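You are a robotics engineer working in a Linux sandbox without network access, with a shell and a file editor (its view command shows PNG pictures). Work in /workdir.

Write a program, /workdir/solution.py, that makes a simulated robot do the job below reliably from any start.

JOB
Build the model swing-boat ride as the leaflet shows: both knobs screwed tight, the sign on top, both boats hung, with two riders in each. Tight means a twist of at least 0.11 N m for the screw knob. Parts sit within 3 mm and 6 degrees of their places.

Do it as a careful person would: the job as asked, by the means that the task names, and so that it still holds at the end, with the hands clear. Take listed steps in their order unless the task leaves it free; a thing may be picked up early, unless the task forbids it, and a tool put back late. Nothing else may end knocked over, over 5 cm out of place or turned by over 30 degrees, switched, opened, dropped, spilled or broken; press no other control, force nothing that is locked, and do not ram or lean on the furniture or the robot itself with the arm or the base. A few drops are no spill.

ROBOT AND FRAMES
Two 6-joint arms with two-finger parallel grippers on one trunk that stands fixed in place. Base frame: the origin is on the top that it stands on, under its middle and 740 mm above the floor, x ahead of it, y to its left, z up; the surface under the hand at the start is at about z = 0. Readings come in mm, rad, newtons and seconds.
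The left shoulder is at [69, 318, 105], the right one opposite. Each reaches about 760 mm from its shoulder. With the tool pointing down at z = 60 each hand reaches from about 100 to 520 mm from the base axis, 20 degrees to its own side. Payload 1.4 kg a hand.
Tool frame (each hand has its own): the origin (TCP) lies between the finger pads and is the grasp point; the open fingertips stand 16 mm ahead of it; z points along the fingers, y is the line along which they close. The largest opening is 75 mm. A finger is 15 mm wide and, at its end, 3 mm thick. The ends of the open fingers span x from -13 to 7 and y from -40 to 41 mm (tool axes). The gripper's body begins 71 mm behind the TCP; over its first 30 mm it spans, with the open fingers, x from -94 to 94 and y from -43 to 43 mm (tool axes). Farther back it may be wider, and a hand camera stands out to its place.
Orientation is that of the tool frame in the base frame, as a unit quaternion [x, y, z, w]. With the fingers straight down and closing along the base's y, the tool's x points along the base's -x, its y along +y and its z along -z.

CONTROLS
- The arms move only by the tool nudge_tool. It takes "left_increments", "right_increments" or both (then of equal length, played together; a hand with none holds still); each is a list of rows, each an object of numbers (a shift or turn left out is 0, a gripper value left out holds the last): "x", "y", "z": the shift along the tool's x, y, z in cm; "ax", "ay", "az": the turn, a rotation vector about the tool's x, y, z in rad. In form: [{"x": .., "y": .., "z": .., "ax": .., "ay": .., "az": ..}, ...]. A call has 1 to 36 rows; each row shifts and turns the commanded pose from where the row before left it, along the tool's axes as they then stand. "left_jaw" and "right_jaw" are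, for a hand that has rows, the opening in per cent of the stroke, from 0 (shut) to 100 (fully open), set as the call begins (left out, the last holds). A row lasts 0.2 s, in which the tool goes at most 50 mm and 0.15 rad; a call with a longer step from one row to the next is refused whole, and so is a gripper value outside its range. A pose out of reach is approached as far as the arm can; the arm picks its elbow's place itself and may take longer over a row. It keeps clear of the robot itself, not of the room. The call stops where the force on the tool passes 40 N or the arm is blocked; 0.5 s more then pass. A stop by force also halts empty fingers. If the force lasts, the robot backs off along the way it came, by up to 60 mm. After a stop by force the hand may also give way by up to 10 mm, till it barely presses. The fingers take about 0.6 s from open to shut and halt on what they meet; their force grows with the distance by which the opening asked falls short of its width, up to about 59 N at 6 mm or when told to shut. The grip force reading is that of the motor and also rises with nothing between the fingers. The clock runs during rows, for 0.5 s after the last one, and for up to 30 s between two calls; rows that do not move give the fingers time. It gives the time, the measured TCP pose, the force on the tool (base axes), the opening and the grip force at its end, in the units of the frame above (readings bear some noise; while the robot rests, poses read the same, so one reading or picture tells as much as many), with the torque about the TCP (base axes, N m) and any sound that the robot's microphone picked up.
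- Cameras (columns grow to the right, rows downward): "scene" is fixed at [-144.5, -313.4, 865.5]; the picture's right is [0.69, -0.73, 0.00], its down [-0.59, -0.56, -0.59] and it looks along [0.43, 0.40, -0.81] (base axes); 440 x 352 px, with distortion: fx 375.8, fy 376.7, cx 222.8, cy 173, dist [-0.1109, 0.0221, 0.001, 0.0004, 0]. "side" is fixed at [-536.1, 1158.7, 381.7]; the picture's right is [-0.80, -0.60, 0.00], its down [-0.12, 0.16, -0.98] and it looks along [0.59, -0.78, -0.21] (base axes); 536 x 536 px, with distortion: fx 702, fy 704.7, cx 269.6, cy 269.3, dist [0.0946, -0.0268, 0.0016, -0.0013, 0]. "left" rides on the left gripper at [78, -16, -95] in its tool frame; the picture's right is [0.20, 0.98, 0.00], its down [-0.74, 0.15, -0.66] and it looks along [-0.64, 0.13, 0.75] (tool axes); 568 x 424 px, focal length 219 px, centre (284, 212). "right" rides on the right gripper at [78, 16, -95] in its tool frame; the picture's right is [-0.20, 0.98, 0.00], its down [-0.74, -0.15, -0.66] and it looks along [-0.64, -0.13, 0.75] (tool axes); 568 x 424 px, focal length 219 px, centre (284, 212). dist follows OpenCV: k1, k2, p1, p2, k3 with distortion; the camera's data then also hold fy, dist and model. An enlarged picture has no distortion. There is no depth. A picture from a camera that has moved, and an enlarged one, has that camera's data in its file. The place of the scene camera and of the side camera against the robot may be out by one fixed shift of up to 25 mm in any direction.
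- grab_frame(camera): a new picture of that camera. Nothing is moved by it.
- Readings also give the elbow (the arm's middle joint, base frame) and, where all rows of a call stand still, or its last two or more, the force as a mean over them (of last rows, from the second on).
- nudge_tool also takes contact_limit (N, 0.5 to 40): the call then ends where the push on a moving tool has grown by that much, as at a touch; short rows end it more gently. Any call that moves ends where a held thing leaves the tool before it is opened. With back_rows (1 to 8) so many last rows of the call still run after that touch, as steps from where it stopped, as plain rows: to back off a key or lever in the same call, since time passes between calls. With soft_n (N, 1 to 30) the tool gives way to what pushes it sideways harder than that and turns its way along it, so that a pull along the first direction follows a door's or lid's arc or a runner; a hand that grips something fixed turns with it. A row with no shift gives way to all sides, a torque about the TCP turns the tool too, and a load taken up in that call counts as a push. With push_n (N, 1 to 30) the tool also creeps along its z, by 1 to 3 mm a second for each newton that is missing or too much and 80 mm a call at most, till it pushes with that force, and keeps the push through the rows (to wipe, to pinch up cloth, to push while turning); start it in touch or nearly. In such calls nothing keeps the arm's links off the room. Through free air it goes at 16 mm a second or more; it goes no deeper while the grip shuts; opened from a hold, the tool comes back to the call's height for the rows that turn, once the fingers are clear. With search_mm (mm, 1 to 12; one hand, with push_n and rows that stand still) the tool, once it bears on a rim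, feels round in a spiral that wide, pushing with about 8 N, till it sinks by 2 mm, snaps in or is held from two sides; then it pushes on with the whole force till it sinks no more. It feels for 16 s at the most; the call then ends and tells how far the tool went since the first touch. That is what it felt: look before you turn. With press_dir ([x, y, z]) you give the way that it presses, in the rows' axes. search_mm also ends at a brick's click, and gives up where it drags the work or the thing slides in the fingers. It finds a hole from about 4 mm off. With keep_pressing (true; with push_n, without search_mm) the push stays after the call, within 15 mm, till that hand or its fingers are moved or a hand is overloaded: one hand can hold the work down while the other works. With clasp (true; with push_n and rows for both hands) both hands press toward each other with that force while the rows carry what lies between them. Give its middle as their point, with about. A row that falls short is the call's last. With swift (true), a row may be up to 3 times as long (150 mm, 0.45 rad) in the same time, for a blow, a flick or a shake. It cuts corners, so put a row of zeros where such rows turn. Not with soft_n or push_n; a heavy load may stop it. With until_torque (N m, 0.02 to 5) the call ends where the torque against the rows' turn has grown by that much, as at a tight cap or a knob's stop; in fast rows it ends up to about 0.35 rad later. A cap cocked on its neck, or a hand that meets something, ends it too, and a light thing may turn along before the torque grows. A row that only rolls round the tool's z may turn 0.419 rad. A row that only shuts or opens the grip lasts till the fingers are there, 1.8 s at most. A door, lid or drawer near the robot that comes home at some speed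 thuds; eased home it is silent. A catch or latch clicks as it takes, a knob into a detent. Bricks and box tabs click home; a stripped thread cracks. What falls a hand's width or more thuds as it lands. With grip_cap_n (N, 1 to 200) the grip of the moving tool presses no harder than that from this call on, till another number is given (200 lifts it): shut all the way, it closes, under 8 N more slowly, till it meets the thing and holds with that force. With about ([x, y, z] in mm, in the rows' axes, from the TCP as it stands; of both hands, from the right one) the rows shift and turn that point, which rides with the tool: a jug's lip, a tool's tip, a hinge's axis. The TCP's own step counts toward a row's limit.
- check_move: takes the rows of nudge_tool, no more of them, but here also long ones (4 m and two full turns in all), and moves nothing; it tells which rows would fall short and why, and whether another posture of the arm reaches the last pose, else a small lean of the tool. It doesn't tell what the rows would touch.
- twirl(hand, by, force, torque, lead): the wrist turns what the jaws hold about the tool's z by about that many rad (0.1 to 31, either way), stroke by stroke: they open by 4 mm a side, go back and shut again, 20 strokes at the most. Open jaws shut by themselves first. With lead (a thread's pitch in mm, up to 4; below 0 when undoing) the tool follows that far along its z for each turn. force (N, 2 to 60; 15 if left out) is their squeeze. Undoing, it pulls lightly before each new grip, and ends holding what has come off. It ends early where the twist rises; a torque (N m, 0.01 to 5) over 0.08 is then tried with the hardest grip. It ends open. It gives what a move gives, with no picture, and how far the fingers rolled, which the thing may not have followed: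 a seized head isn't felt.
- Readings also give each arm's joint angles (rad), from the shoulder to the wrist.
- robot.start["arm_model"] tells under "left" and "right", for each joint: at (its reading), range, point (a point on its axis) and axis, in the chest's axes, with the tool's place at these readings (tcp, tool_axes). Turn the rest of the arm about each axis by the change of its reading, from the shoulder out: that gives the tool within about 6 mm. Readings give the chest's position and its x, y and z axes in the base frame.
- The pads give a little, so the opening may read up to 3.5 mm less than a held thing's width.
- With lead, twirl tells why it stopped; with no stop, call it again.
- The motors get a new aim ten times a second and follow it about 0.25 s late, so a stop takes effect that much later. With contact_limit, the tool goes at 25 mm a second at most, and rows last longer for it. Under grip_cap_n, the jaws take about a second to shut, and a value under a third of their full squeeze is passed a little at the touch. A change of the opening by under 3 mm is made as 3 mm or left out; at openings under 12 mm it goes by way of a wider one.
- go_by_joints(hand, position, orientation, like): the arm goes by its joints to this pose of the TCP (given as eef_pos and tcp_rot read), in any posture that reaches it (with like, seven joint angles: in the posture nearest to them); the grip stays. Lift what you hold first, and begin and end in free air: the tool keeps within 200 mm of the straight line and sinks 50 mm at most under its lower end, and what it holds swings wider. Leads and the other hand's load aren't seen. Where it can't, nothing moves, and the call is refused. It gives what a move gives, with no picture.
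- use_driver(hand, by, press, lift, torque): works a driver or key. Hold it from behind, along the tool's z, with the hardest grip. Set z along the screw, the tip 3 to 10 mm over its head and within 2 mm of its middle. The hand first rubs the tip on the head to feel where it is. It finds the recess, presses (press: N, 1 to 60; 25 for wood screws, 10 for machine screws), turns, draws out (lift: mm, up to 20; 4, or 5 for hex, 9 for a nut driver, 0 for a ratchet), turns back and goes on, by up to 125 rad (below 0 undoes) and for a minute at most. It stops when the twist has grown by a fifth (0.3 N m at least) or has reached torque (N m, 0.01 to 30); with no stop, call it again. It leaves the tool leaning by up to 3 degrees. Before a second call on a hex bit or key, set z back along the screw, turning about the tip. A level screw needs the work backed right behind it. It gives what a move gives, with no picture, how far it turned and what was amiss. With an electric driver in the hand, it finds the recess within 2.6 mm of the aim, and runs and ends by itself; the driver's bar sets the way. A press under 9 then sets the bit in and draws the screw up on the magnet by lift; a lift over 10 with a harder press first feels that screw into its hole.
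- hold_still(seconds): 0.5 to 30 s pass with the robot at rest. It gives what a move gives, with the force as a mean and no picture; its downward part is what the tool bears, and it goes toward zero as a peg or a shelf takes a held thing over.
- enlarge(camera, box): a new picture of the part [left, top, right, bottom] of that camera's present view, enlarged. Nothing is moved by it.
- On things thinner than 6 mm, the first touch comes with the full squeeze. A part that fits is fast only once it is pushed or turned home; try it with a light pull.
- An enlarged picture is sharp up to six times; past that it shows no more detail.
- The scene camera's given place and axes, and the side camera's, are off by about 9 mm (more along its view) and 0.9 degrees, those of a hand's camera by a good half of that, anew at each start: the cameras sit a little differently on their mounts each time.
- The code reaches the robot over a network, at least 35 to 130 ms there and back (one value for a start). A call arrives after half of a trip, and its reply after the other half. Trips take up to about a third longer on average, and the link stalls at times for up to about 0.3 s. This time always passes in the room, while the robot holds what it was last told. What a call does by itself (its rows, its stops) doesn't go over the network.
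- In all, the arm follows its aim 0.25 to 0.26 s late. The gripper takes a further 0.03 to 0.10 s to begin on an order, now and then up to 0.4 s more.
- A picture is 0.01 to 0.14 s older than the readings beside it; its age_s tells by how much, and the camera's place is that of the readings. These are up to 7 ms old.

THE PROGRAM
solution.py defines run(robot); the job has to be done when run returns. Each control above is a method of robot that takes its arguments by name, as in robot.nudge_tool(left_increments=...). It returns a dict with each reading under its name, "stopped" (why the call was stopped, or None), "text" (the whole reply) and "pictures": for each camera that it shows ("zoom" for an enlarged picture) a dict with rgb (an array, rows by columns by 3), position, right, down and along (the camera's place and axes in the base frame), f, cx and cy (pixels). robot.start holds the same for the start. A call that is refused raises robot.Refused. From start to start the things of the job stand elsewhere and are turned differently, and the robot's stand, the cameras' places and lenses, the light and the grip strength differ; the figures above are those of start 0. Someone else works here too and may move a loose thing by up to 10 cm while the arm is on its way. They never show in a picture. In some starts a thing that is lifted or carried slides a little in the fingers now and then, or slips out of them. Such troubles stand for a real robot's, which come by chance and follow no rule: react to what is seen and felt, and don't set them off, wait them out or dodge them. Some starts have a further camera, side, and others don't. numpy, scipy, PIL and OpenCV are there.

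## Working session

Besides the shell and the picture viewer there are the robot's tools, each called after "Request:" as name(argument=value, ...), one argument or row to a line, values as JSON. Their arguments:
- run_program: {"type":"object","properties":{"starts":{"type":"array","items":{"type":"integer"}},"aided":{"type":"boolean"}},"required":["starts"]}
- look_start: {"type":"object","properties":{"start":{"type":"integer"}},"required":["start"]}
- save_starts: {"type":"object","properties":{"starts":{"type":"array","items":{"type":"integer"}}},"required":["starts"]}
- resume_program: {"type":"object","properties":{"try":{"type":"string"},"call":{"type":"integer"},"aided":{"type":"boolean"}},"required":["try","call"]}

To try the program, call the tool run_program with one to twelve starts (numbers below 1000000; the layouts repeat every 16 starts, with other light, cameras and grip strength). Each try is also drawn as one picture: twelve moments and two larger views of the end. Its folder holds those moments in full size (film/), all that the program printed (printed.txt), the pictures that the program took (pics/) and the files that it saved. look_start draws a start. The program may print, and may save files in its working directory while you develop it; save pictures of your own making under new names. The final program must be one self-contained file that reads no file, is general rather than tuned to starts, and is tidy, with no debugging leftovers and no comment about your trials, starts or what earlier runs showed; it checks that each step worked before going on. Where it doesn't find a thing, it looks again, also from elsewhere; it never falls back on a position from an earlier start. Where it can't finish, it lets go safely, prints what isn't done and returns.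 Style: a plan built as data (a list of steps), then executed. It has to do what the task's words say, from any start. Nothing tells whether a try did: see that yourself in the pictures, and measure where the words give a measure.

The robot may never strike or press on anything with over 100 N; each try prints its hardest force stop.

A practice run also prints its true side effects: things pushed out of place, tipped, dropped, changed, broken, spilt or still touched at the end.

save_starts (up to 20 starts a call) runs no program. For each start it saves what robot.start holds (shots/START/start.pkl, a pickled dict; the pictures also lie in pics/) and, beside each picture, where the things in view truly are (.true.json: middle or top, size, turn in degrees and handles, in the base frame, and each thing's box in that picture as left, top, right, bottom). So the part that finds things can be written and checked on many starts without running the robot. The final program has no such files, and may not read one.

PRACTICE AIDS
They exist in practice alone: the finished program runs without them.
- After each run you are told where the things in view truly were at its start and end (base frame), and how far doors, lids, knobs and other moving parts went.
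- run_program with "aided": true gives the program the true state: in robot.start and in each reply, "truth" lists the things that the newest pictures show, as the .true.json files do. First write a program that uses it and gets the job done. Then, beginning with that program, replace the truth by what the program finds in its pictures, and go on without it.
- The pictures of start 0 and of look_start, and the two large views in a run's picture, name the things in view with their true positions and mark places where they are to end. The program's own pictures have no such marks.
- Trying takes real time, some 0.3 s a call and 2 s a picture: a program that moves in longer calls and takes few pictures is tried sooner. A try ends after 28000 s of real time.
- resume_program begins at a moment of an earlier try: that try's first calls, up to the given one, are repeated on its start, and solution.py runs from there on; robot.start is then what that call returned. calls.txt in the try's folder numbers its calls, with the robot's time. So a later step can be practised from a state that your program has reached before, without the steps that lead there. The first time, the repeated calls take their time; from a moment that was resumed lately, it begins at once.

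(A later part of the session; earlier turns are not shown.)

Request:
run_program(
  starts=[7002,7009,7011,7004,7008,7100,7101,7102,7103,7104,7107,7110],
  aided=true,
)

```text
start 7002: the program ran to its end; ended at 1689 s after 992 calls; force stops 0; side effects: none; picture: runs/075_start7002/film.png
truly, at the start (base frame, mm): ride base middle [325.0, 275.0, 11.0], turned -72.0 degrees; a-frame middle [383.0, 621.0, 91.0], turned -80.0 degrees; a-frame middle [400.0, 523.0, 91.0], turned -80.0 degrees; cross beam middle [206.0, 560.0, 34.0], turned -80.0 degrees; swing boat middle [400.0, 55.0, 88.0], turned -90.0 degrees; swing boat middle [400.0, -45.0, 88.0], turned -90.0 degrees; rider doll middle [230.0, 70.0, 39.0], turned -90.0 degrees; rider doll middle [230.0, 15.0, 39.0], turned -90.0 degrees; rider doll middle [230.0, -40.0, 39.0], turned -90.0 degrees; rider doll middle [230.0, -95.0, 39.0], turned -90.0 degrees; ride sign middle [295.0, -15.0, 33.0], turned -90.0 degrees; screw knob middle [270.0, 602.0, 34.0], turned -80.0 degrees; screw knob middle [287.0, 503.0, 34.0], turned -80.0 degrees; swing-boat ride leaflet middle [603.0, 264.0, 133.0], turned -89.0 degrees; boat board middle [330.0, -15.0, 10.0], turned -90.0 degrees; frame board middle [315.0, 579.0, 14.0], turned -80.0 degrees
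truly, at the end (base frame, mm): ride base middle [322.0, 261.0, 11.0], turned -48.0 degrees; a-frame middle [255.0, 335.0, 93.0], turned 132.0 degrees; a-frame middle [390.0, 187.0, 93.0], turned 132.0 degrees; cross beam middle [322.0, 261.0, 163.0], turned 133.0 degrees; swing boat middle [355.0, 225.0, 124.0], turned -47.0 degrees; swing boat middle [288.0, 297.0, 124.0], turned -47.0 degrees; rider doll middle [377.0, 244.0, 85.0], turned 118.0 degrees; rider doll middle [334.0, 205.0, 85.0], turned -52.0 degrees; rider doll middle [309.0, 316.0, 85.0], turned 115.0 degrees; rider doll middle [266.0, 278.0, 86.0], turned -39.0 degrees; ride sign middle [323.0, 261.0, 181.0], turned -47.0 degrees; screw knob middle [255.0, 335.0, 183.0], turned 139.0 degrees; screw knob middle [390.0, 187.0, 183.0], turned 64.0 degrees; frame board middle [315.0, 579.0, 14.0], turned -80.0 degrees
mount far rider of the left boat: the rider can't be brought to its place as it is held
   recover at 875
DONE [] 992 calls 1497 s

start 7009: the program ran to its end; ended at 1742 s after 996 calls; force stops 0; side effects: none; picture: runs/075_start7009/film.png
truly, at the start (base frame, mm): ride base middle [274.0, 270.0, 11.0], turned -81.0 degrees; a-frame middle [329.0, 589.0, 91.0], turned -87.0 degrees; a-frame middle [334.0, 490.0, 91.0], turned -87.0 degrees; cross beam middle [146.0, 550.0, 34.0], turned -87.0 degrees; swing boat middle [350.0, 55.0, 88.0], turned -90.0 degrees; swing boat middle [350.0, -45.0, 88.0], turned -90.0 degrees; rider doll middle [180.0, 70.0, 39.0], turned -90.0 degrees; rider doll middle [180.0, 15.0, 39.0], turned -90.0 degrees; rider doll middle [180.0, -40.0, 39.0], turned -90.0 degrees; rider doll middle [180.0, -95.0, 39.0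], turned -90.0 degrees; ride sign middle [245.0, -15.0, 33.0], turned -90.0 degrees; screw knob middle [214.0, 584.0, 34.0], turned -87.0 degrees; screw knob middle [219.0, 484.0, 34.0], turned -87.0 degrees; swing-boat ride leaflet middle [545.0, 254.0, 133.0], turned -91.0 degrees; frame board middle [256.0, 556.0, 14.0], turned -87.0 degrees; boat board middle [280.0, -15.0, 10.0], turned -90.0 degrees
truly, at the end (base frame, mm): ride base middle [291.0, 257.0, 11.0], turned -53.0 degrees; a-frame middle [231.0, 337.0, 93.0], turned 126.0 degrees; a-frame middle [351.0, 177.0, 93.0], turned 127.0 degrees; cross beam middle [292.0, 257.0, 163.0], turned 127.0 degrees; swing boat middle [322.0, 217.0, 124.0], turned -53.0 degrees; swing boat middle [261.0, 298.0, 124.0], turned -53.0 degrees; rider doll middle [344.0, 234.0, 85.0], turned 115.0 degrees; rider doll middle [298.0, 200.0, 85.0], turned -47.0 degrees; rider doll middle [283.0, 315.0, 85.0], turned 123.0 degrees; rider doll middle [238.0, 279.0, 86.0], turned -28.0 degrees; ride sign middle [292.0, 258.0, 181.0], turned -52.0 degrees; screw knob middle [231.0, 337.0, 183.0], turned 119.0 degrees; screw knob middle [351.0, 177.0, 183.0], turned 37.0 degrees; frame board middle [256.0, 556.0, 14.0], turned -87.0 degrees
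truly, parts that move: brown carton front bottom flap turns from 90 (shut) to 0 (open) degrees: 0 at the start, 0 to 0 on the way, 0 at the end
DONE [] 996 calls 1533 s

start 7011: the program ran to its end; ended at 1700 s after 950 calls; force stops 0; side effects: none; picture: runs/075_start7011/film.png
truly, at the start (base frame, mm): ride base middle [325.0, 174.0, 11.0], turned -90.0 degrees; a-frame middle [396.0, 476.0, 91.0], turned -95.0 degrees; a-frame middle [388.0, 376.0, 91.0], turned -95.0 degrees; cross beam middle [210.0, 461.0, 34.0], turned -95.0 degrees; swing boat middle [400.0, -45.0, 88.0], turned -90.0 degrees; swing boat middle [400.0, -145.0, 88.0], turned -90.0 degrees; rider doll middle [230.0, -30.0, 39.0], turned -90.0 degrees; rider doll middle [230.0, -85.0, 39.0], turned -90.0 degrees; rider doll middle [230.0, -140.0, 39.0], turned -90.0 degrees; rider doll middle [230.0, -195.0, 39.0], turned -90.0 degrees; ride sign middle [295.0, -115.0, 33.0], turned -90.0 degrees; screw knob middle [282.0, 485.0, 34.0], turned -95.0 degrees; screw knob middle [273.0, 386.0, 34.0], turned -95.0 degrees; boat board middle [330.0, -115.0, 10.0], turned -90.0 degrees; frame board middle [319.0, 452.0, 14.0], turned -95.0 degrees
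truly, at the end (base frame, mm): ride base middle [314.0, 183.0, 11.0], turned -64.0 degrees; a-frame middle [272.0, 273.0, 93.0], turned 115.0 degrees; a-frame middle [358.0, 94.0, 93.0], turned -64.0 degrees; cross beam middle [315.0, 183.0, 163.0], turned 116.0 degrees; swing boat middle [337.0, 138.0, 124.0], turned -64.0 degrees; swing boat middle [293.0, 227.0, 124.0], turned -64.0 degrees; rider doll middle [362.0, 150.0, 85.0], turned 117.0 degrees; rider doll middle [311.0, 125.0, 85.0], turned -13.0 degrees; rider doll middle [318.0, 240.0, 85.0], turned 130.0 degrees; rider doll middle [265.0, 214.0, 86.0], turned -49.0 degrees; ride sign middle [315.0, 183.0, 181.0], turned -64.0 degrees; screw knob middle [272.0, 273.0, 183.0], turned 133.0 degrees; screw knob middle [358.0, 94.0, 183.0], turned 123.0 degrees; frame board middle [319.0, 452.0, 14.0], turned -95.0 degrees
mount near rider of the right boat: the rider can't be brought to its place as it is held
   recover at 769
mount near rider of the left boat: the rider can't be brought to its place as it is held
   recover at 880
DONE [] 950 calls 1455 s

start 7004: the program ran to its end; ended at 1896 s after 1073 calls; force stops 0; side effects: none; picture: runs/075_start7004/film.png
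truly, at the start (base frame, mm): ride base middle [329.0, 139.0, 11.0], turned -96.0 degrees; a-frame middle [392.0, 474.0, 91.0], turned -81.0 degrees; a-frame middle [406.0, 376.0, 91.0], turned -81.0 degrees; cross beam middle [213.0, 417.0, 34.0], turned -81.0 degrees; swing boat middle [397.0, -86.0, 88.0], turned -89.0 degrees; swing boat middle [399.0, -186.0, 88.0], turned -89.0 degrees; rider doll middle [227.0, -75.0, 39.0], turned -89.0 degrees; rider doll middle [228.0, -130.0, 39.0], turned -89.0 degrees; rider doll middle [229.0, -185.0, 39.0], turned -89.0 degrees; rider doll middle [231.0, -240.0, 39.0], turned -89.0 degrees; ride sign middle [294.0, -158.0, 33.0], turned -89.0 degrees; screw knob middle [278.0, 457.0, 34.0], turned -81.0 degrees; screw knob middle [293.0, 359.0, 34.0], turned -81.0 degrees; boat board middle [329.0, -158.0, 10.0], turned -89.0 degrees; frame board middle [322.0, 434.0, 14.0], turned -81.0 degrees; canopy plinth middle [411.0, -290.0, -236.0], turned -90.0 degrees
truly, at the end (base frame, mm): ride base middle [300.0, 150.0, 11.0], turned -71.0 degrees; a-frame middle [268.0, 245.0, 93.0], turned 109.0 degrees; a-frame middle [332.0, 56.0, 93.0], turned -71.0 degrees; cross beam middle [300.0, 150.0, 163.0], turned 109.0 degrees; swing boat middle [316.0, 102.0, 124.0], turned -71.0 degrees; swing boat middle [284.0, 198.0, 124.0], turned -71.0 degrees; rider doll middle [344.0, 112.0, 85.0], turned 109.0 degrees; rider doll middle [289.0, 92.0, 85.0], turned -55.0 degrees; rider doll middle [311.0, 208.0, 86.0], turned 116.0 degrees; rider doll middle [257.0, 188.0, 85.0], turned 38.0 degrees; ride sign middle [300.0, 150.0, 181.0], turned -70.0 degrees; screw knob middle [268.0, 245.0, 183.0], turned -41.0 degrees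; screw knob middle [332.0, 56.0, 183.0], turned -111.0 degrees; frame board middle [322.0, 434.0, 14.0], turned -81.0 degrees
   # 731 STOPPED stopped in row 7 (right hand): the held thing left the tool; the commanded pose is now the measured one
mount left boat: the right arm stopped: stopped in row 7 (right hand): the held thing left the tool; the commanded pose is now the measured one
   recover at 731
mount far rider of the left boat: the rider can't be brought to its place as it is held
   recover at 932
DONE [] 1073 calls 1646 s

start 7008: the program ran to its end; ended at 1706 s after 1013 calls; force stops 0; side effects: none; picture: runs/075_start7008/film.png
truly, at the start (base frame, mm): ride base middle [338.0, 174.0, 11.0], turned -79.0 degrees; a-frame middle [374.0, 496.0, 91.0], turned -100.0 degrees; a-frame middle [357.0, 398.0, 91.0], turned -100.0 degrees; cross beam middle [187.0, 499.0, 34.0], turned -100.0 degrees; swing boat middle [389.0, -34.0, 88.0], turned -85.0 degrees; swing boat middle [398.0, -134.0, 88.0], turned -85.0 degrees; rider doll middle [218.0, -35.0, 39.0], turned -85.0 degrees; rider doll middle [223.0, -90.0, 39.0], turned -85.0 degrees; rider doll middle [228.0, -145.0, 39.0], turned -85.0 degrees; rider doll middle [234.0, -199.0, 39.0], turned -85.0 degrees; ride sign middle [291.0, -114.0, 33.0], turned -85.0 degrees; screw knob middle [261.0, 516.0, 34.0], turned -100.0 degrees; screw knob middle [244.0, 418.0, 34.0], turned -100.0 degrees; frame board middle [295.0, 480.0, 14.0], turned -100.0 degrees; boat board middle [326.0, -111.0, 10.0], turned -85.0 degrees
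truly, at the end (base frame, mm): ride base middle [315.0, 186.0, 11.0], turned -58.0 degrees; a-frame middle [263.0, 272.0, 93.0], turned 121.0 degrees; a-frame middle [367.0, 102.0, 93.0], turned 122.0 degrees; cross beam middle [315.0, 188.0, 163.0], turned 121.0 degrees; swing boat middle [341.0, 144.0, 124.0], turned -59.0 degrees; swing boat middle [290.0, 230.0, 124.0], turned -59.0 degrees; rider doll middle [366.0, 160.0, 85.0], turned 136.0 degrees; rider doll middle [317.0, 129.0, 86.0], turned 77.0 degrees; rider doll middle [315.0, 246.0, 86.0], turned -98.0 degrees; rider doll middle [266.0, 216.0, 85.0], turned 166.0 degrees; ride sign middle [315.0, 188.0, 181.0], turned -57.0 degrees; screw knob middle [263.0, 272.0, 183.0], turned 108.0 degrees; screw knob middle [367.0, 102.0, 183.0], turned 56.0 degrees; frame board middle [295.0, 480.0, 14.0], turned -100.0 degrees
mount near rider of the left boat: the rider can't be brought to its place as it is held
   recover at 942
DONE [] 1013 calls 1500 s

start 7100: the program ran to its end; ended at 1689 s after 1019 calls; force stops 0; side effects: none; picture: runs/075_start7100/film.png
truly, at the start (base frame, mm): ride base middle [329.0, 139.0, 11.0], turned -96.0 degrees; a-frame middle [392.0, 474.0, 91.0], turned -81.0 degrees; a-frame middle [406.0, 376.0, 91.0], turned -81.0 degrees; cross beam middle [213.0, 417.0, 34.0], turned -81.0 degrees; swing boat middle [397.0, -86.0, 88.0], turned -89.0 degrees; swing boat middle [399.0, -186.0, 88.0], turned -89.0 degrees; rider doll middle [227.0, -75.0, 39.0], turned -89.0 degrees; rider doll middle [228.0, -130.0, 39.0], turned -89.0 degrees; rider doll middle [229.0, -185.0, 39.0], turned -89.0 degrees; rider doll middle [231.0, -240.0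, 39.0], turned -89.0 degrees; ride sign middle [294.0, -158.0, 33.0], turned -89.0 degrees; screw knob middle [278.0, 457.0, 34.0], turned -81.0 degrees; screw knob middle [293.0, 359.0, 34.0], turned -81.0 degrees; boat board middle [329.0, -158.0, 10.0], turned -89.0 degrees; frame board middle [322.0, 434.0, 14.0], turned -81.0 degrees; swing-boat ride leaflet middle [598.0, 91.0, 133.0], turned -92.0 degrees
truly, at the end (base frame, mm): ride base middle [294.0, 150.0, 11.0], turned -70.0 degrees; a-frame middle [260.0, 243.0, 93.0], turned 110.0 degrees; a-frame middle [328.0, 57.0, 93.0], turned -70.0 degrees; cross beam middle [294.0, 150.0, 163.0], turned 110.0 degrees; swing boat middle [311.0, 103.0, 124.0], turned -70.0 degrees; swing boat middle [276.0, 197.0, 124.0], turned -70.0 degrees; rider doll middle [338.0, 114.0, 85.0], turned 99.0 degrees; rider doll middle [284.0, 92.0, 86.0], turned 79.0 degrees; rider doll middle [303.0, 207.0, 85.0], turned -85.0 degrees; rider doll middle [249.0, 187.0, 86.0], turned 90.0 degrees; ride sign middle [294.0, 150.0, 181.0], turned -70.0 degrees; screw knob middle [260.0, 243.0, 183.0], turned -123.0 degrees; screw knob middle [328.0, 57.0, 183.0], turned -118.0 degrees; frame board middle [322.0, 434.0, 14.0], turned -81.0 degrees
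DONE [] 1019 calls 1517 s

start 7101: the program ran to its end; ended at 1811 s after 1017 calls; force stops 0; side effects: none; picture: runs/075_start7101/film.png
truly, at the start (base frame, mm): ride base middle [272.0, 217.0, 11.0], turned -113.0 degrees; a-frame middle [355.0, 548.0, 91.0], turned -95.0 degrees; a-frame middle [346.0, 448.0, 91.0], turned -95.0 degrees; cross beam middle [168.0, 534.0, 34.0], turned -95.0 degrees; swing boat middle [350.0, 5.0, 88.0], turned -90.0 degrees; swing boat middle [350.0, -95.0, 88.0], turned -90.0 degrees; rider doll middle [180.0, 20.0, 39.0], turned -90.0 degrees; rider doll middle [180.0, -35.0, 39.0], turned -90.0 degrees; rider doll middle [180.0, -90.0, 39.0], turned -90.0 degrees; rider doll middle [180.0, -145.0, 39.0], turned -90.0 degrees; ride sign middle [245.0, -65.0, 33.0], turned -90.0 degrees; screw knob middle [240.0, 558.0, 34.0], turned -95.0 degrees; screw knob middle [232.0, 458.0, 34.0], turned -95.0 degrees; swing-boat ride leaflet middle [554.0, 228.0, 133.0], turned -87.0 degrees; frame board middle [277.0, 524.0, 14.0], turned -95.0 degrees; boat board middle [280.0, -65.0, 10.0], turned -90.0 degrees
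truly, at the end (base frame, mm): ride base middle [295.0, 209.0, 11.0], turned -62.0 degrees; a-frame middle [249.0, 298.0, 93.0], turned 117.0 degrees; a-frame middle [342.0, 120.0, 93.0], turned 118.0 degrees; cross beam middle [296.0, 209.0, 163.0], turned 118.0 degrees; swing boat middle [318.0, 165.0, 124.0], turned -62.0 degrees; swing boat middle [272.0, 254.0, 124.0], turned -62.0 degrees; rider doll middle [344.0, 178.0, 85.0], turned 124.0 degrees; rider doll middle [292.0, 152.0, 85.0], turned -55.0 degrees; rider doll middle [299.0, 268.0, 86.0], turned 124.0 degrees; rider doll middle [247.0, 241.0, 85.0], turned 88.0 degrees; ride sign middle [296.0, 208.0, 181.0], turned -62.0 degrees; screw knob middle [249.0, 298.0, 183.0], turned -74.0 degrees; screw knob middle [342.0, 120.0, 183.0], turned -131.0 degrees; frame board middle [277.0, 524.0, 14.0], turned -95.0 degrees
DONE [] 1017 calls 1560 s

start 7102: the program ran to its end; ended at 1686 s after 937 calls; force stops 0; side effects: none; picture: runs/075_start7102/film.png
truly, at the start (base frame, mm): ride base middle [327.0, 184.0, 11.0], turned -84.0 degrees; a-frame middle [387.0, 491.0, 91.0], turned -94.0 degrees; a-frame middle [380.0, 391.0, 91.0], turned -94.0 degrees; cross beam middle [201.0, 474.0, 34.0], turned -94.0 degrees; swing boat middle [403.0, -30.0, 88.0], turned -92.0 degrees; swing boat middle [398.0, -130.0, 88.0], turned -92.0 degrees; rider doll middle [233.0, -8.0, 39.0], turned -92.0 degrees; rider doll middle [231.0, -63.0, 39.0], turned -92.0 degrees; rider doll middle [229.0, -118.0, 39.0], turned -92.0 degrees; rider doll middle [226.0, -173.0, 39.0], turned -92.0 degrees; ride sign middle [295.0, -96.0, 33.0], turned -92.0 degrees; screw knob middle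 [273.0, 499.0, 34.0], turned -94.0 degrees; screw knob middle [265.0, 399.0, 34.0], turned -94.0 degrees; frame board middle [310.0, 466.0, 14.0], turned -94.0 degrees; boat board middle [330.0, -97.0, 10.0], turned -92.0 degrees
truly, at the end (base frame, mm): ride base middle [309.0, 185.0, 11.0], turned -65.0 degrees; a-frame middle [267.0, 276.0, 93.0], turned 114.0 degrees; a-frame middle [351.0, 94.0, 93.0], turned 115.0 degrees; cross beam middle [309.0, 186.0, 163.0], turned 115.0 degrees; swing boat middle [330.0, 140.0, 124.0], turned -65.0 degrees; swing boat middle [289.0, 229.0, 124.0], turned -65.0 degrees; rider doll middle [356.0, 152.0, 85.0], turned 102.0 degrees; rider doll middle [304.0, 127.0, 85.0], turned -59.0 degrees; rider doll middle [315.0, 242.0, 85.0], turned 108.0 degrees; rider doll middle [262.0, 217.0, 85.0], turned 87.0 degrees; ride sign middle [309.0, 185.0, 181.0], turned -65.0 degrees; screw knob middle [267.0, 276.0, 183.0], turned -124.0 degrees; screw knob middle [351.0, 94.0, 183.0], turned -124.0 degrees; frame board middle [310.0, 466.0, 14.0], turned -94.0 degrees
DONE [] 937 calls 1482 s

start 7103: the program ran to its end; ended at 1863 s after 1063 calls; force stops 0; side effects: none; picture: runs/075_start7103/film.png
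truly, at the start (base frame, mm): ride base middle [270.0, 80.0, 11.0], turned -63.0 degrees; a-frame middle [376.0, 423.0, 91.0], turned -88.0 degrees; a-frame middle [379.0, 323.0, 91.0], turned -88.0 degrees; cross beam middle [192.0, 386.0, 34.0], turned -88.0 degrees; swing boat middle [394.0, -163.0, 88.0], turned -88.0 degrees; swing boat middle [397.0, -262.0, 88.0], turned -88.0 degrees; rider doll middle [223.0, -153.0, 39.0], turned -88.0 degrees; rider doll middle [225.0, -208.0, 39.0], turned -88.0 degrees; rider doll middle [227.0, -263.0, 39.0], turned -88.0 degrees; rider doll middle [229.0, -318.0, 39.0], turned -88.0 degrees; ride sign middle [291.0, -236.0, 33.0], turned -88.0 degrees; screw knob middle [261.0, 419.0, 34.0], turned -88.0 degrees; screw knob middle [265.0, 319.0, 34.0], turned -88.0 degrees; boat board middle [326.0, -235.0, 10.0], turned -88.0 degrees; frame board middle [302.0, 390.0, 14.0], turned -88.0 degrees; swing-boat ride leaflet middle [605.0, 95.0, 133.0], turned -94.0 degrees
truly, at the end (base frame, mm): ride base middle [270.0, 89.0, 11.0], turned -83.0 degrees; a-frame middle [259.0, 188.0, 93.0], turned 97.0 degrees; a-frame middle [282.0, -10.0, 93.0], turned -83.0 degrees; cross beam middle [271.0, 89.0, 163.0], turned 97.0 degrees; swing boat middle [276.0, 38.0, 124.0], turned -83.0 degrees; swing boat middle [265.0, 138.0, 124.0], turned -83.0 degrees; rider doll middle [305.0, 42.0, 85.0], turned 112.0 degrees; rider doll middle [293.0, 141.0, 85.0], turned -130.0 degrees; rider doll middle [236.0, 134.0, 86.0], turned 94.0 degrees; ride sign middle [271.0, 89.0, 181.0], turned -83.0 degrees; screw knob middle [259.0, 188.0, 183.0], turned 160.0 degrees; screw knob middle [282.0, -10.0, 183.0], turned 58.0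 degrees; frame board middle [302.0, 390.0, 14.0], turned -88.0 degrees; boat board middle [326.0, -235.0, 10.0], turned -88.0 degrees
DONE [] 1063 calls 1601 s

start 7104: the program ran to its end; ended at 1858 s after 1036 calls; force stops 0; side effects: none; picture: runs/075_start7104/film.png
truly, at the start (base frame, mm): ride base middle [338.0, 174.0, 11.0], turned -79.0 degrees; a-frame middle [374.0, 496.0, 91.0], turned -100.0 degrees; a-frame middle [357.0, 398.0, 91.0], turned -100.0 degrees; cross beam middle [187.0, 499.0, 34.0], turned -100.0 degrees; swing boat middle [389.0, -34.0, 88.0], turned -85.0 degrees; swing boat middle [398.0, -134.0, 88.0], turned -85.0 degrees; rider doll middle [218.0, -35.0, 39.0], turned -85.0 degrees; rider doll middle [223.0, -90.0, 39.0], turned -85.0 degrees; rider doll middle [228.0, -145.0, 39.0], turned -85.0 degrees; rider doll middle [234.0, -199.0, 39.0], turned -85.0 degrees; ride sign middle [291.0, -114.0, 33.0], turned -85.0 degrees; screw knob middle [261.0, 516.0, 34.0], turned -100.0 degrees; screw knob middle [244.0, 418.0, 34.0], turned -100.0 degrees; frame board middle [295.0, 480.0, 14.0], turned -100.0 degrees; boat board middle [326.0, -111.0, 10.0], turned -85.0 degrees
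truly, at the end (base frame, mm): ride base middle [294.0, 183.0, 11.0], turned -68.0 degrees; a-frame middle [257.0, 275.0, 93.0], turned 112.0 degrees; a-frame middle [331.0, 90.0, 93.0], turned 112.0 degrees; cross beam middle [294.0, 183.0, 163.0], turned 112.0 degrees; swing boat middle [313.0, 137.0, 124.0], turned -68.0 degrees; swing boat middle [276.0, 231.0, 124.0], turned -68.0 degrees; rider doll middle [340.0, 147.0, 85.0], turned 111.0 degrees; rider doll middle [285.0, 126.0, 85.0], turned -63.0 degrees; rider doll middle [304.0, 241.0, 86.0], turned -91.0 degrees; rider doll middle [250.0, 221.0, 85.0], turned 28.0 degrees; ride sign middle [295.0, 183.0, 181.0], turned -67.0 degrees; screw knob middle [257.0, 275.0, 183.0], turned 120.0 degrees; screw knob middle [331.0, 90.0, 183.0], turned 47.0 degrees; frame board middle [295.0, 480.0, 14.0], turned -100.0 degrees
DONE [] 1036 calls 1549 s

start 7107: the program ran to its end; ended at 1725 s after 1028 calls; force stops 0; side effects: none; picture: runs/075_start7107/film.png
truly, at the start (base frame, mm): ride base middle [325.0, 174.0, 11.0], turned -90.0 degrees; a-frame middle [396.0, 476.0, 91.0], turned -95.0 degrees; a-frame middle [388.0, 376.0, 91.0], turned -95.0 degrees; cross beam middle [210.0, 461.0, 34.0], turned -95.0 degrees; swing boat middle [400.0, -45.0, 88.0], turned -90.0 degrees; swing boat middle [400.0, -145.0, 88.0], turned -90.0 degrees; rider doll middle [230.0, -30.0, 39.0], turned -90.0 degrees; rider doll middle [230.0, -85.0, 39.0], turned -90.0 degrees; rider doll middle [230.0, -140.0, 39.0], turned -90.0 degrees; rider doll middle [230.0, -195.0, 39.0], turned -90.0 degrees; ride sign middle [295.0, -115.0, 33.0], turned -90.0 degrees; screw knob middle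 [282.0, 485.0, 34.0], turned -95.0 degrees; screw knob middle [273.0, 386.0, 34.0], turned -95.0 degrees; boat board middle [330.0, -115.0, 10.0], turned -90.0 degrees; frame board middle [319.0, 452.0, 14.0], turned -95.0 degrees
truly, at the end (base frame, mm): ride base middle [299.0, 182.0, 11.0], turned -66.0 degrees; a-frame middle [257.0, 272.0, 93.0], turned 114.0 degrees; a-frame middle [340.0, 91.0, 93.0], turned -66.0 degrees; cross beam middle [299.0, 182.0, 163.0], turned 114.0 degrees; swing boat middle [320.0, 136.0, 124.0], turned -66.0 degrees; swing boat middle [278.0, 228.0, 124.0], turned -66.0 degrees; rider doll middle [346.0, 147.0, 85.0], turned 102.0 degrees; rider doll middle [292.0, 124.0, 85.0], turned 125.0 degrees; rider doll middle [305.0, 239.0, 85.0], turned -21.0 degrees; rider doll middle [252.0, 216.0, 86.0], turned 25.0 degrees; ride sign middle [300.0, 182.0, 181.0], turned -65.0 degrees; screw knob middle [257.0, 272.0, 183.0], turned -119.0 degrees; screw knob middle [340.0, 91.0, 183.0], turned -138.0 degrees; frame board middle [319.0, 452.0, 14.0], turned -95.0 degrees
mount near rider of the right boat: the rider can't be brought to its place as it is held
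   recover at 812
mount far rider of the left boat: the rider can't be brought to its place as it is held
   recover at 882
DONE [] 1028 calls 1516 s

start 7110: the program ran to its end; ended at 2006 s after 1183 calls; force stops 0; side effects: none; picture: runs/075_start7110/film.png
truly, at the start (base frame, mm): ride base middle [263.0, 163.0, 11.0], turned -107.0 degrees; a-frame middle [395.0, 508.0, 91.0], turned -84.0 degrees; a-frame middle [406.0, 409.0, 91.0], turned -84.0 degrees; cross beam middle [214.0, 458.0, 34.0], turned -84.0 degrees; swing boat middle [395.0, -78.0, 88.0], turned -86.0 degrees; swing boat middle [402.0, -177.0, 88.0], turned -86.0 degrees; rider doll middle [225.0, -74.0, 39.0], turned -86.0 degrees; rider doll middle [229.0, -129.0, 39.0], turned -86.0 degrees; rider doll middle [232.0, -184.0, 39.0], turned -86.0 degrees; rider doll middle [236.0, -239.0, 39.0], turned -86.0 degrees; ride sign middle [295.0, -155.0, 33.0], turned -86.0 degrees; screw knob middle [280.0, 495.0, 34.0], turned -84.0 degrees; screw knob middle [292.0, 396.0, 34.0], turned -84.0 degrees; boat board middle [330.0, -152.0, 10.0], turned -86.0 degrees; frame board middle [323.0, 470.0, 14.0], turned -84.0 degrees; brown carton left bottom flap middle [320.0, 680.0, -242.0], turned to 0.0 degrees (shut 90.0, open 0.0)
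truly, at the end (base frame, mm): ride base middle [277.0, 158.0, 11.0], turned -76.0 degrees; a-frame middle [252.0, 254.0, 93.0], turned 104.0 degrees; a-frame middle [302.0, 61.0, 93.0], turned -76.0 degrees; cross beam middle [278.0, 158.0, 163.0], turned 104.0 degrees; swing boat middle [290.0, 109.0, 124.0], turned -76.0 degrees; swing boat middle [265.0, 205.0, 124.0], turned -76.0 degrees; rider doll middle [318.0, 116.0, 85.0], turned 102.0 degrees; rider doll middle [262.0, 101.0, 85.0], turned 73.0 degrees; rider doll middle [292.0, 212.0, 85.0], turned -148.0 degrees; rider doll middle [236.0, 197.0, 86.0], turned 16.0 degrees; ride sign middle [278.0, 157.0, 181.0], turned -75.0 degrees; screw knob middle [253.0, 254.0, 183.0], turned -160.0 degrees; screw knob middle [302.0, 61.0, 183.0], turned 109.0 degrees; frame board middle [323.0, 470.0, 14.0], turned -84.0 degrees
truly, parts that move: brown carton left bottom flap turns from 90 (shut) to 0 (open) degrees: 0 at the start, 0 to 0 on the way, 0 at the end; brown carton front bottom flap turns from 90 (shut) to 0 (open) degrees: 0 at the start, 0 to 0 on the way, 0 at the end
DONE [] 1183 calls 1722 s
```

```bash
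cd /workdir; grep -H HOOK runs/075_*/notes.txt | cut -c1-220; ls dev; cat dev/final.sh
```

```text
runs/075_start7002/notes.txt:  HOOK 693 [(0.81, 0.83, 0.8), (0.69, 0.66, 0.72)]
runs/075_start7002/notes.txt:  HOOK 748 [(0.75, 0.76, 0.76), (0.56, 0.54, 0.61)]
runs/075_start7004/notes.txt:  HOOK 698 [(0.69, 0.66, 0.76), (0.6, 0.51, 0.72)]
runs/075_start7004/notes.txt:  HOOK 794 [(0.66, 0.64, 0.68), (0.48, 0.41, 0.58)]
runs/075_start7008/notes.txt:  HOOK 699 [(0.57, 0.57, 0.55), (0.44, 0.4, 0.5)]
runs/075_start7008/notes.txt:  HOOK 749 [(0.62, 0.66, 0.52), (0.52, 0.51, 0.52)]
runs/075_start7009/notes.txt:  HOOK 712 [(0.79, 0.79, 0.73), (0.58, 0.6, 0.6)]
runs/075_start7009/notes.txt:  HOOK 761 [(0.85, 0.92, 0.77), (0.68, 0.57, 0.79)]
runs/075_start7011/notes.txt:  HOOK 638 [(0.72, 0.72, 0.7), (0.61, 0.56, 0.71)]
runs/075_start7011/notes.txt:  HOOK 691 [(0.63, 0.55, 0.68), (0.53, 0.53, 0.5)]
runs/075_start7100/notes.txt:  HOOK 692 [(0.62, 0.53, 0.68), (0.51, 0.3, 0.65)]
runs/075_start7100/notes.txt:  HOOK 766 [(0.71, 0.73, 0.68), (0.55, 0.59, 0.53)]
runs/075_start7101/notes.txt:  HOOK 711 [(0.75, 0.8, 0.66), (0.66, 0.61, 0.7)]
runs/075_start7101/notes.txt:  HOOK 760 [(0.75, 0.76, 0.73), (0.6, 0.5, 0.65)]
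runs/075_start7102/notes.txt:  HOOK 667 [(0.68, 0.67, 0.79), (0.6, 0.53, 0.8)]
runs/075_start7102/notes.txt:  HOOK 717 [(0.52, 0.49, 0.63), (0.49, 0.53, 0.44)]
runs/075_start7103/notes.txt:  HOOK 691 [(0.65, 0.66, 0.65), (0.62, 0.6, 0.71)]
runs/075_start7103/notes.txt:  HOOK 765 [(0.5, 0.44, 0.56), (0.44, 0.32, 0.54)]
runs/075_start7104/notes.txt:  HOOK 732 [(0.57, 0.59, 0.52), (0.44, 0.4, 0.49)]
runs/075_start7104/notes.txt:  HOOK 780 [(0.59, 0.57, 0.62), (0.52, 0.55, 0.54)]
runs/075_start7107/notes.txt:  HOOK 671 [(0.65, 0.63, 0.66), (0.57, 0.54, 0.66)]
runs/075_start7107/notes.txt:  HOOK 721 [(0.64, 0.57, 0.71), (0.58, 0.63, 0.5)]
runs/075_start7110/notes.txt:  HOOK 825 [(0.62, 0.52, 0.7), (0.52, 0.53, 0.52)]
runs/075_start7110/notes.txt:  HOOK 902 [(0.52, 0.47, 0.59), (0.45, 0.39, 0.59)]
b1.py
build.sh
bundle.py
c1.py
c10.py
c2.py
c3.py
c4.py
c5.py
c6.py
c7.py
c8.py
c9.py
d1.py
d2.py
d3.py
devlib.py
devrun.py
dry.py
dryall.sh
e1.py
e2.py
e3.py
e4.py
e5.py
ed.py
f1.py
f2.py
final.sh
g.py
g1.py
h1.py
h10.py
h11.py
h12.py
h13.py
h14.py
h15.py
h16.py
h17.py
h18.py
h19.py
h2.py
h20.py
h21.py
h3.py
h4.py
h5.py
h6.py
h7.py
h8.py
h9.py
i1.py
i2.py
i3.py
i4.py
i5.py
i6.py
i7.py
j1.py
j2.py
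k1.py
k2.py
k3.py
kin.py
ld.py
lp.py
m1.py
map.py
meas.py
meas2.py
mont.py
n1.py
n2.py
n3.py
n4.py
o1.py
o2.py
o3.py
o4.py
o5.py
o6.py
o7.py
o8.py
off.py
p0_head.py
p1_geom.py
p2_vision.py
p3_kin.py
p4_parts.py
p5_track.py
p6_arm.py
p7_plan.py
p8_act.py
p8a_find.py
p8b_scout.py
p9_steps.py
p9a_build.py
p9b_run.py
rp.py
s7002.pkl
shapes_dev.py
t1.py
t2.py
t3.py
x1.py
x10.py
x11.py
x12.py
x13.py
x14.py
x15.py
x16.py
x17.py
x18.py
x19.py
x2.py
x20.py
x21.py
x22.py
x23.py
x24.py
x25.py
x26.py
x27.py
x28.py
x29.py
x3.py
x30.py
x31.py
x32.py
x33.py
x4.py
x5.py
x6.py
x7.py
x8.py
x9.py
xj.py
xlib.py
#!/bin/bash
cd /workdir/dev; cat p0_* p1_* p2_* p3_* p4_* p5_* p6_* p7_* p8_* p8a_* p8b_* p9_* p9a_* p9b_* > ../solution.py; python3 -m py_compile ../solution.py
```

```bash
cd /workdir/dev; grep -n "check_hook" -A48 p9a_build.py | sed -n 1,170p
```

```text
93:    def check_hook(self, arm):
94-        """Makes sure that the held boat is the way round that it is taken to be; if not, it counts as turned."""
95-        boat, world, matches = arm.held, self.world, []
96-        pictures, start = [self.zoom(each, apply(boat.pose, 80 * Z), 55) for each in self.arms], world.save()
97-        for turned in (0, 180):
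98-            world.restore(start)
99-            boat.put(arm, boat.pose @ spin(Z, turned), IN_HAND, arm.pose)
100-            matches.append(world.fit(pictures, [boat]).get(boat, 0))
101-        if matches[1] > matches[0] + 0.15:
102-            raise Setback("the hook opens away from the bar")
103-        world.restore(start)
104-
105-    def fit_boat(self, arm, place, _):
106-        """Brings the hook in over the bar from behind and lowers it between the collars."""
107:        self.check_hook(arm)
108-        for behind, above, pace in ((28, 17, 10), (0, 16, 5)):
109-            self.carry(arm, place() @ shift(0, behind, above), pace)
110-            self.watch(apply(place(), PIVOT * Z), 45)
111-            if np.linalg.norm(self.offset(arm.held, place, PIVOT * Z) - (0, behind, above)) > 12:
112-                self.carry(arm, place() @ shift(0, 70, 17), 10)
113-                raise Setback("the hook is held up on its way over the bar")
114-            self.settle(arm, place() @ shift(0, behind, above), PIVOT * Z, (1.5, 2, 2))
115-        self.hang(arm, place)
116-
117-    def hang(self, arm, place):
118-        self.settle(arm, place() @ shift(z=4), PIVOT * Z, (0.7, 1.5, 1.5))
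119-        self.lean_to(arm, place() @ shift(z=-0.7))
120-        self.watch(apply(place(), PIVOT * Z), 45, 0.3)
121-        boat = arm.held
122-        along = self.offset(boat, place, PIVOT * Z)[0]
123-        self.let_go(arm, self.base, place() @ shift(along), spread(1, 0.5, 0.5, 0, 0.5, 1))
124-        self.swung(boat)
125-
126-    def swung(self, boat, amount=1.0):
127-        boat.loosen(spread(0.3, 0.1, 0.1, 3, 0.7, 1) * amount, boat.pose @ shift(z=PIVOT))
128-
129-    def fit_rider(self, arm, place, boat):
130-        """Slips the tilted rider's low edge into the seat and sets it upright; the hanging boat follows."""
131-        def at(way, ahead, height, part=1.0):
132-            leaning = spin(Z, way[0]) @ shift(ahead, 0, SEAT_DEPTH + height) @ spin(Y, way[1] * part)
133-            return place() @ leaning @ shift(-RIDER_RADIUS) @ spin(Z, -way[0])
134-
135-        rider, seat = arm.held, lambda: apply(place(), SEAT_DEPTH * Z)
136-        outward = unit((place()[:3, 3] - boat.pose[:3, 3]) * [1, 1, 0])
137-        liking = {(azimuth, tilt): tilt / 12 + 0.5 * outward @ (place() @ spin(Z, azimuth))[:3, 0]
138-                  for azimuth in range(0, 360, 20) for tilt in (11, 14, 17)}
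139-        ways = self.best_ways(arm, liking, lambda way: [at(way, 4, 5), at(way, 10, -3.5)])
140-        for way, dip in zip(ways, (1.5, 1.5, 2.3, 0.8, 1.5)):
141-            self.carry(arm, at(way, 4.5, 5), 10)
142-            self.post([arm.pose, at(way, 9.5, -7, 0) @ inverse(rider.local)], seat(), 15)
143-            self.swung(boat)
144-            self.watch(seat(), 30)
145-            self.settle(arm, at(way, 4.5, 2.2), apply(spin(Z, way[0]), RIDER_RADIUS * X), (0.6, 0.8, 5), 6)
146-            self.lean_to(arm, at(way, 5, -dip), at(way, 10, -dip - 2), pace=1.5)
147-            self.lean_to(arm, at(way, 10, -4.5, 0.5), at(way, 9.5, -7, 0), pace=1.5)
148-            for shaken in (0.3, 1):
149-                self.swung(boat, 2)
150-                self.watch(seat(), 30, shaken)
151-                off = self.offset(rider, place)
152-                if off[2] < SEAT_DEPTH - 4.2 and np.linalg.norm(off[:2]) < 2.3:
153-                    self.let_go(arm, boat, place(), spread(0.7, 0.7, 3, 1.5, 1.5))
154-                    return self.swung(boat, 2)
155-            self.glide(arm, shift(z=SEAT_DEPTH - off[2] + 5) @ arm.pose, 3, False)
```

```bash
cd /workdir; grep -l "held up" runs/075_*/*.txt; grep -n -A12 HOOK runs/075_start7103/notes.txt | cut -c1-200 | head -60; cat dev/x18.py | head -120
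```

```text
237:  HOOK 691 [(0.65, 0.66, 0.65), (0.62, 0.6, 0.71)]
238-    695 boa99 fra93 fra91 bea71 boa*52 kno68 kno69 sig35 true-est [-0.3  0.1 -0.5] tilt 1
239-      off 695 [ 0.2 29.3 16.8]
240-    699 boa72 fra84 fra83 bea69 boa*54 kno65 kno77 sig23 true-est [-0.8  0.7 -0. ] tilt 1
241-      off 699 [ 0.1 -0.5 15.3]
242-    704 fra96 bea67 boa*58 kno65 sig31 bas100 boa75 true-est [ 0.1  0.2 -0.3] tilt 1
243-      off 704 [1.3 0.5 0.6]
244-    710 bea68 boa53 kno55 kno76 sig40 bas92 boa97 fra83 fra67 
245-      off 710 [ 0.9  0.2 -0.1]
246-  accept 710 0.53 true-est [-0.6 -0.6  0.4] tilt 0
247-STEP left boat 710 1127
248-  grasp 710 right boat [ 382. -249.   20.] 90 20 7.6
249-  check 714 boat
--
276:  HOOK 765 [(0.5, 0.44, 0.56), (0.44, 0.32, 0.54)]
277-    769 boa52 fra80 bea67 boa57 boa*45 kno57 sig60 true-est [ 0.6  0.6 -0.3] tilt 1
278-      off 769 [-0.6 27.7 16.6]
279-    773 boa46 fra100 fra85 bea65 boa65 boa*63 kno63 kno53 sig52 true-est [-0.1  0.5  0.7] tilt 0
280-      off 773 [-1.4 -1.5 14.6]
281-    780 fra80 bea60 boa*66 kno56 sig70 boa97 true-est [0.9 0.3 0.7] tilt 1
282-      off 780 [ 0.6  0.5 -0.4]
283-    786 boa99 fra96 fra85 bea68 boa58 boa72 kno80 kno65 sig70 bas0 
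284-      off 786 [0.7 0.2 0.2]
285-  accept 786 0.72 true-est [-0.   0.8  0.1] tilt 0
286-STEP far rider of the right boat 786 1202
287-  grasp 786 left rider [ 205. -145.   20.] 350 -5 18
288-  check 792 rider
def run(robot):
    S=Spy(robot);B=Dev(S);go(B)
```

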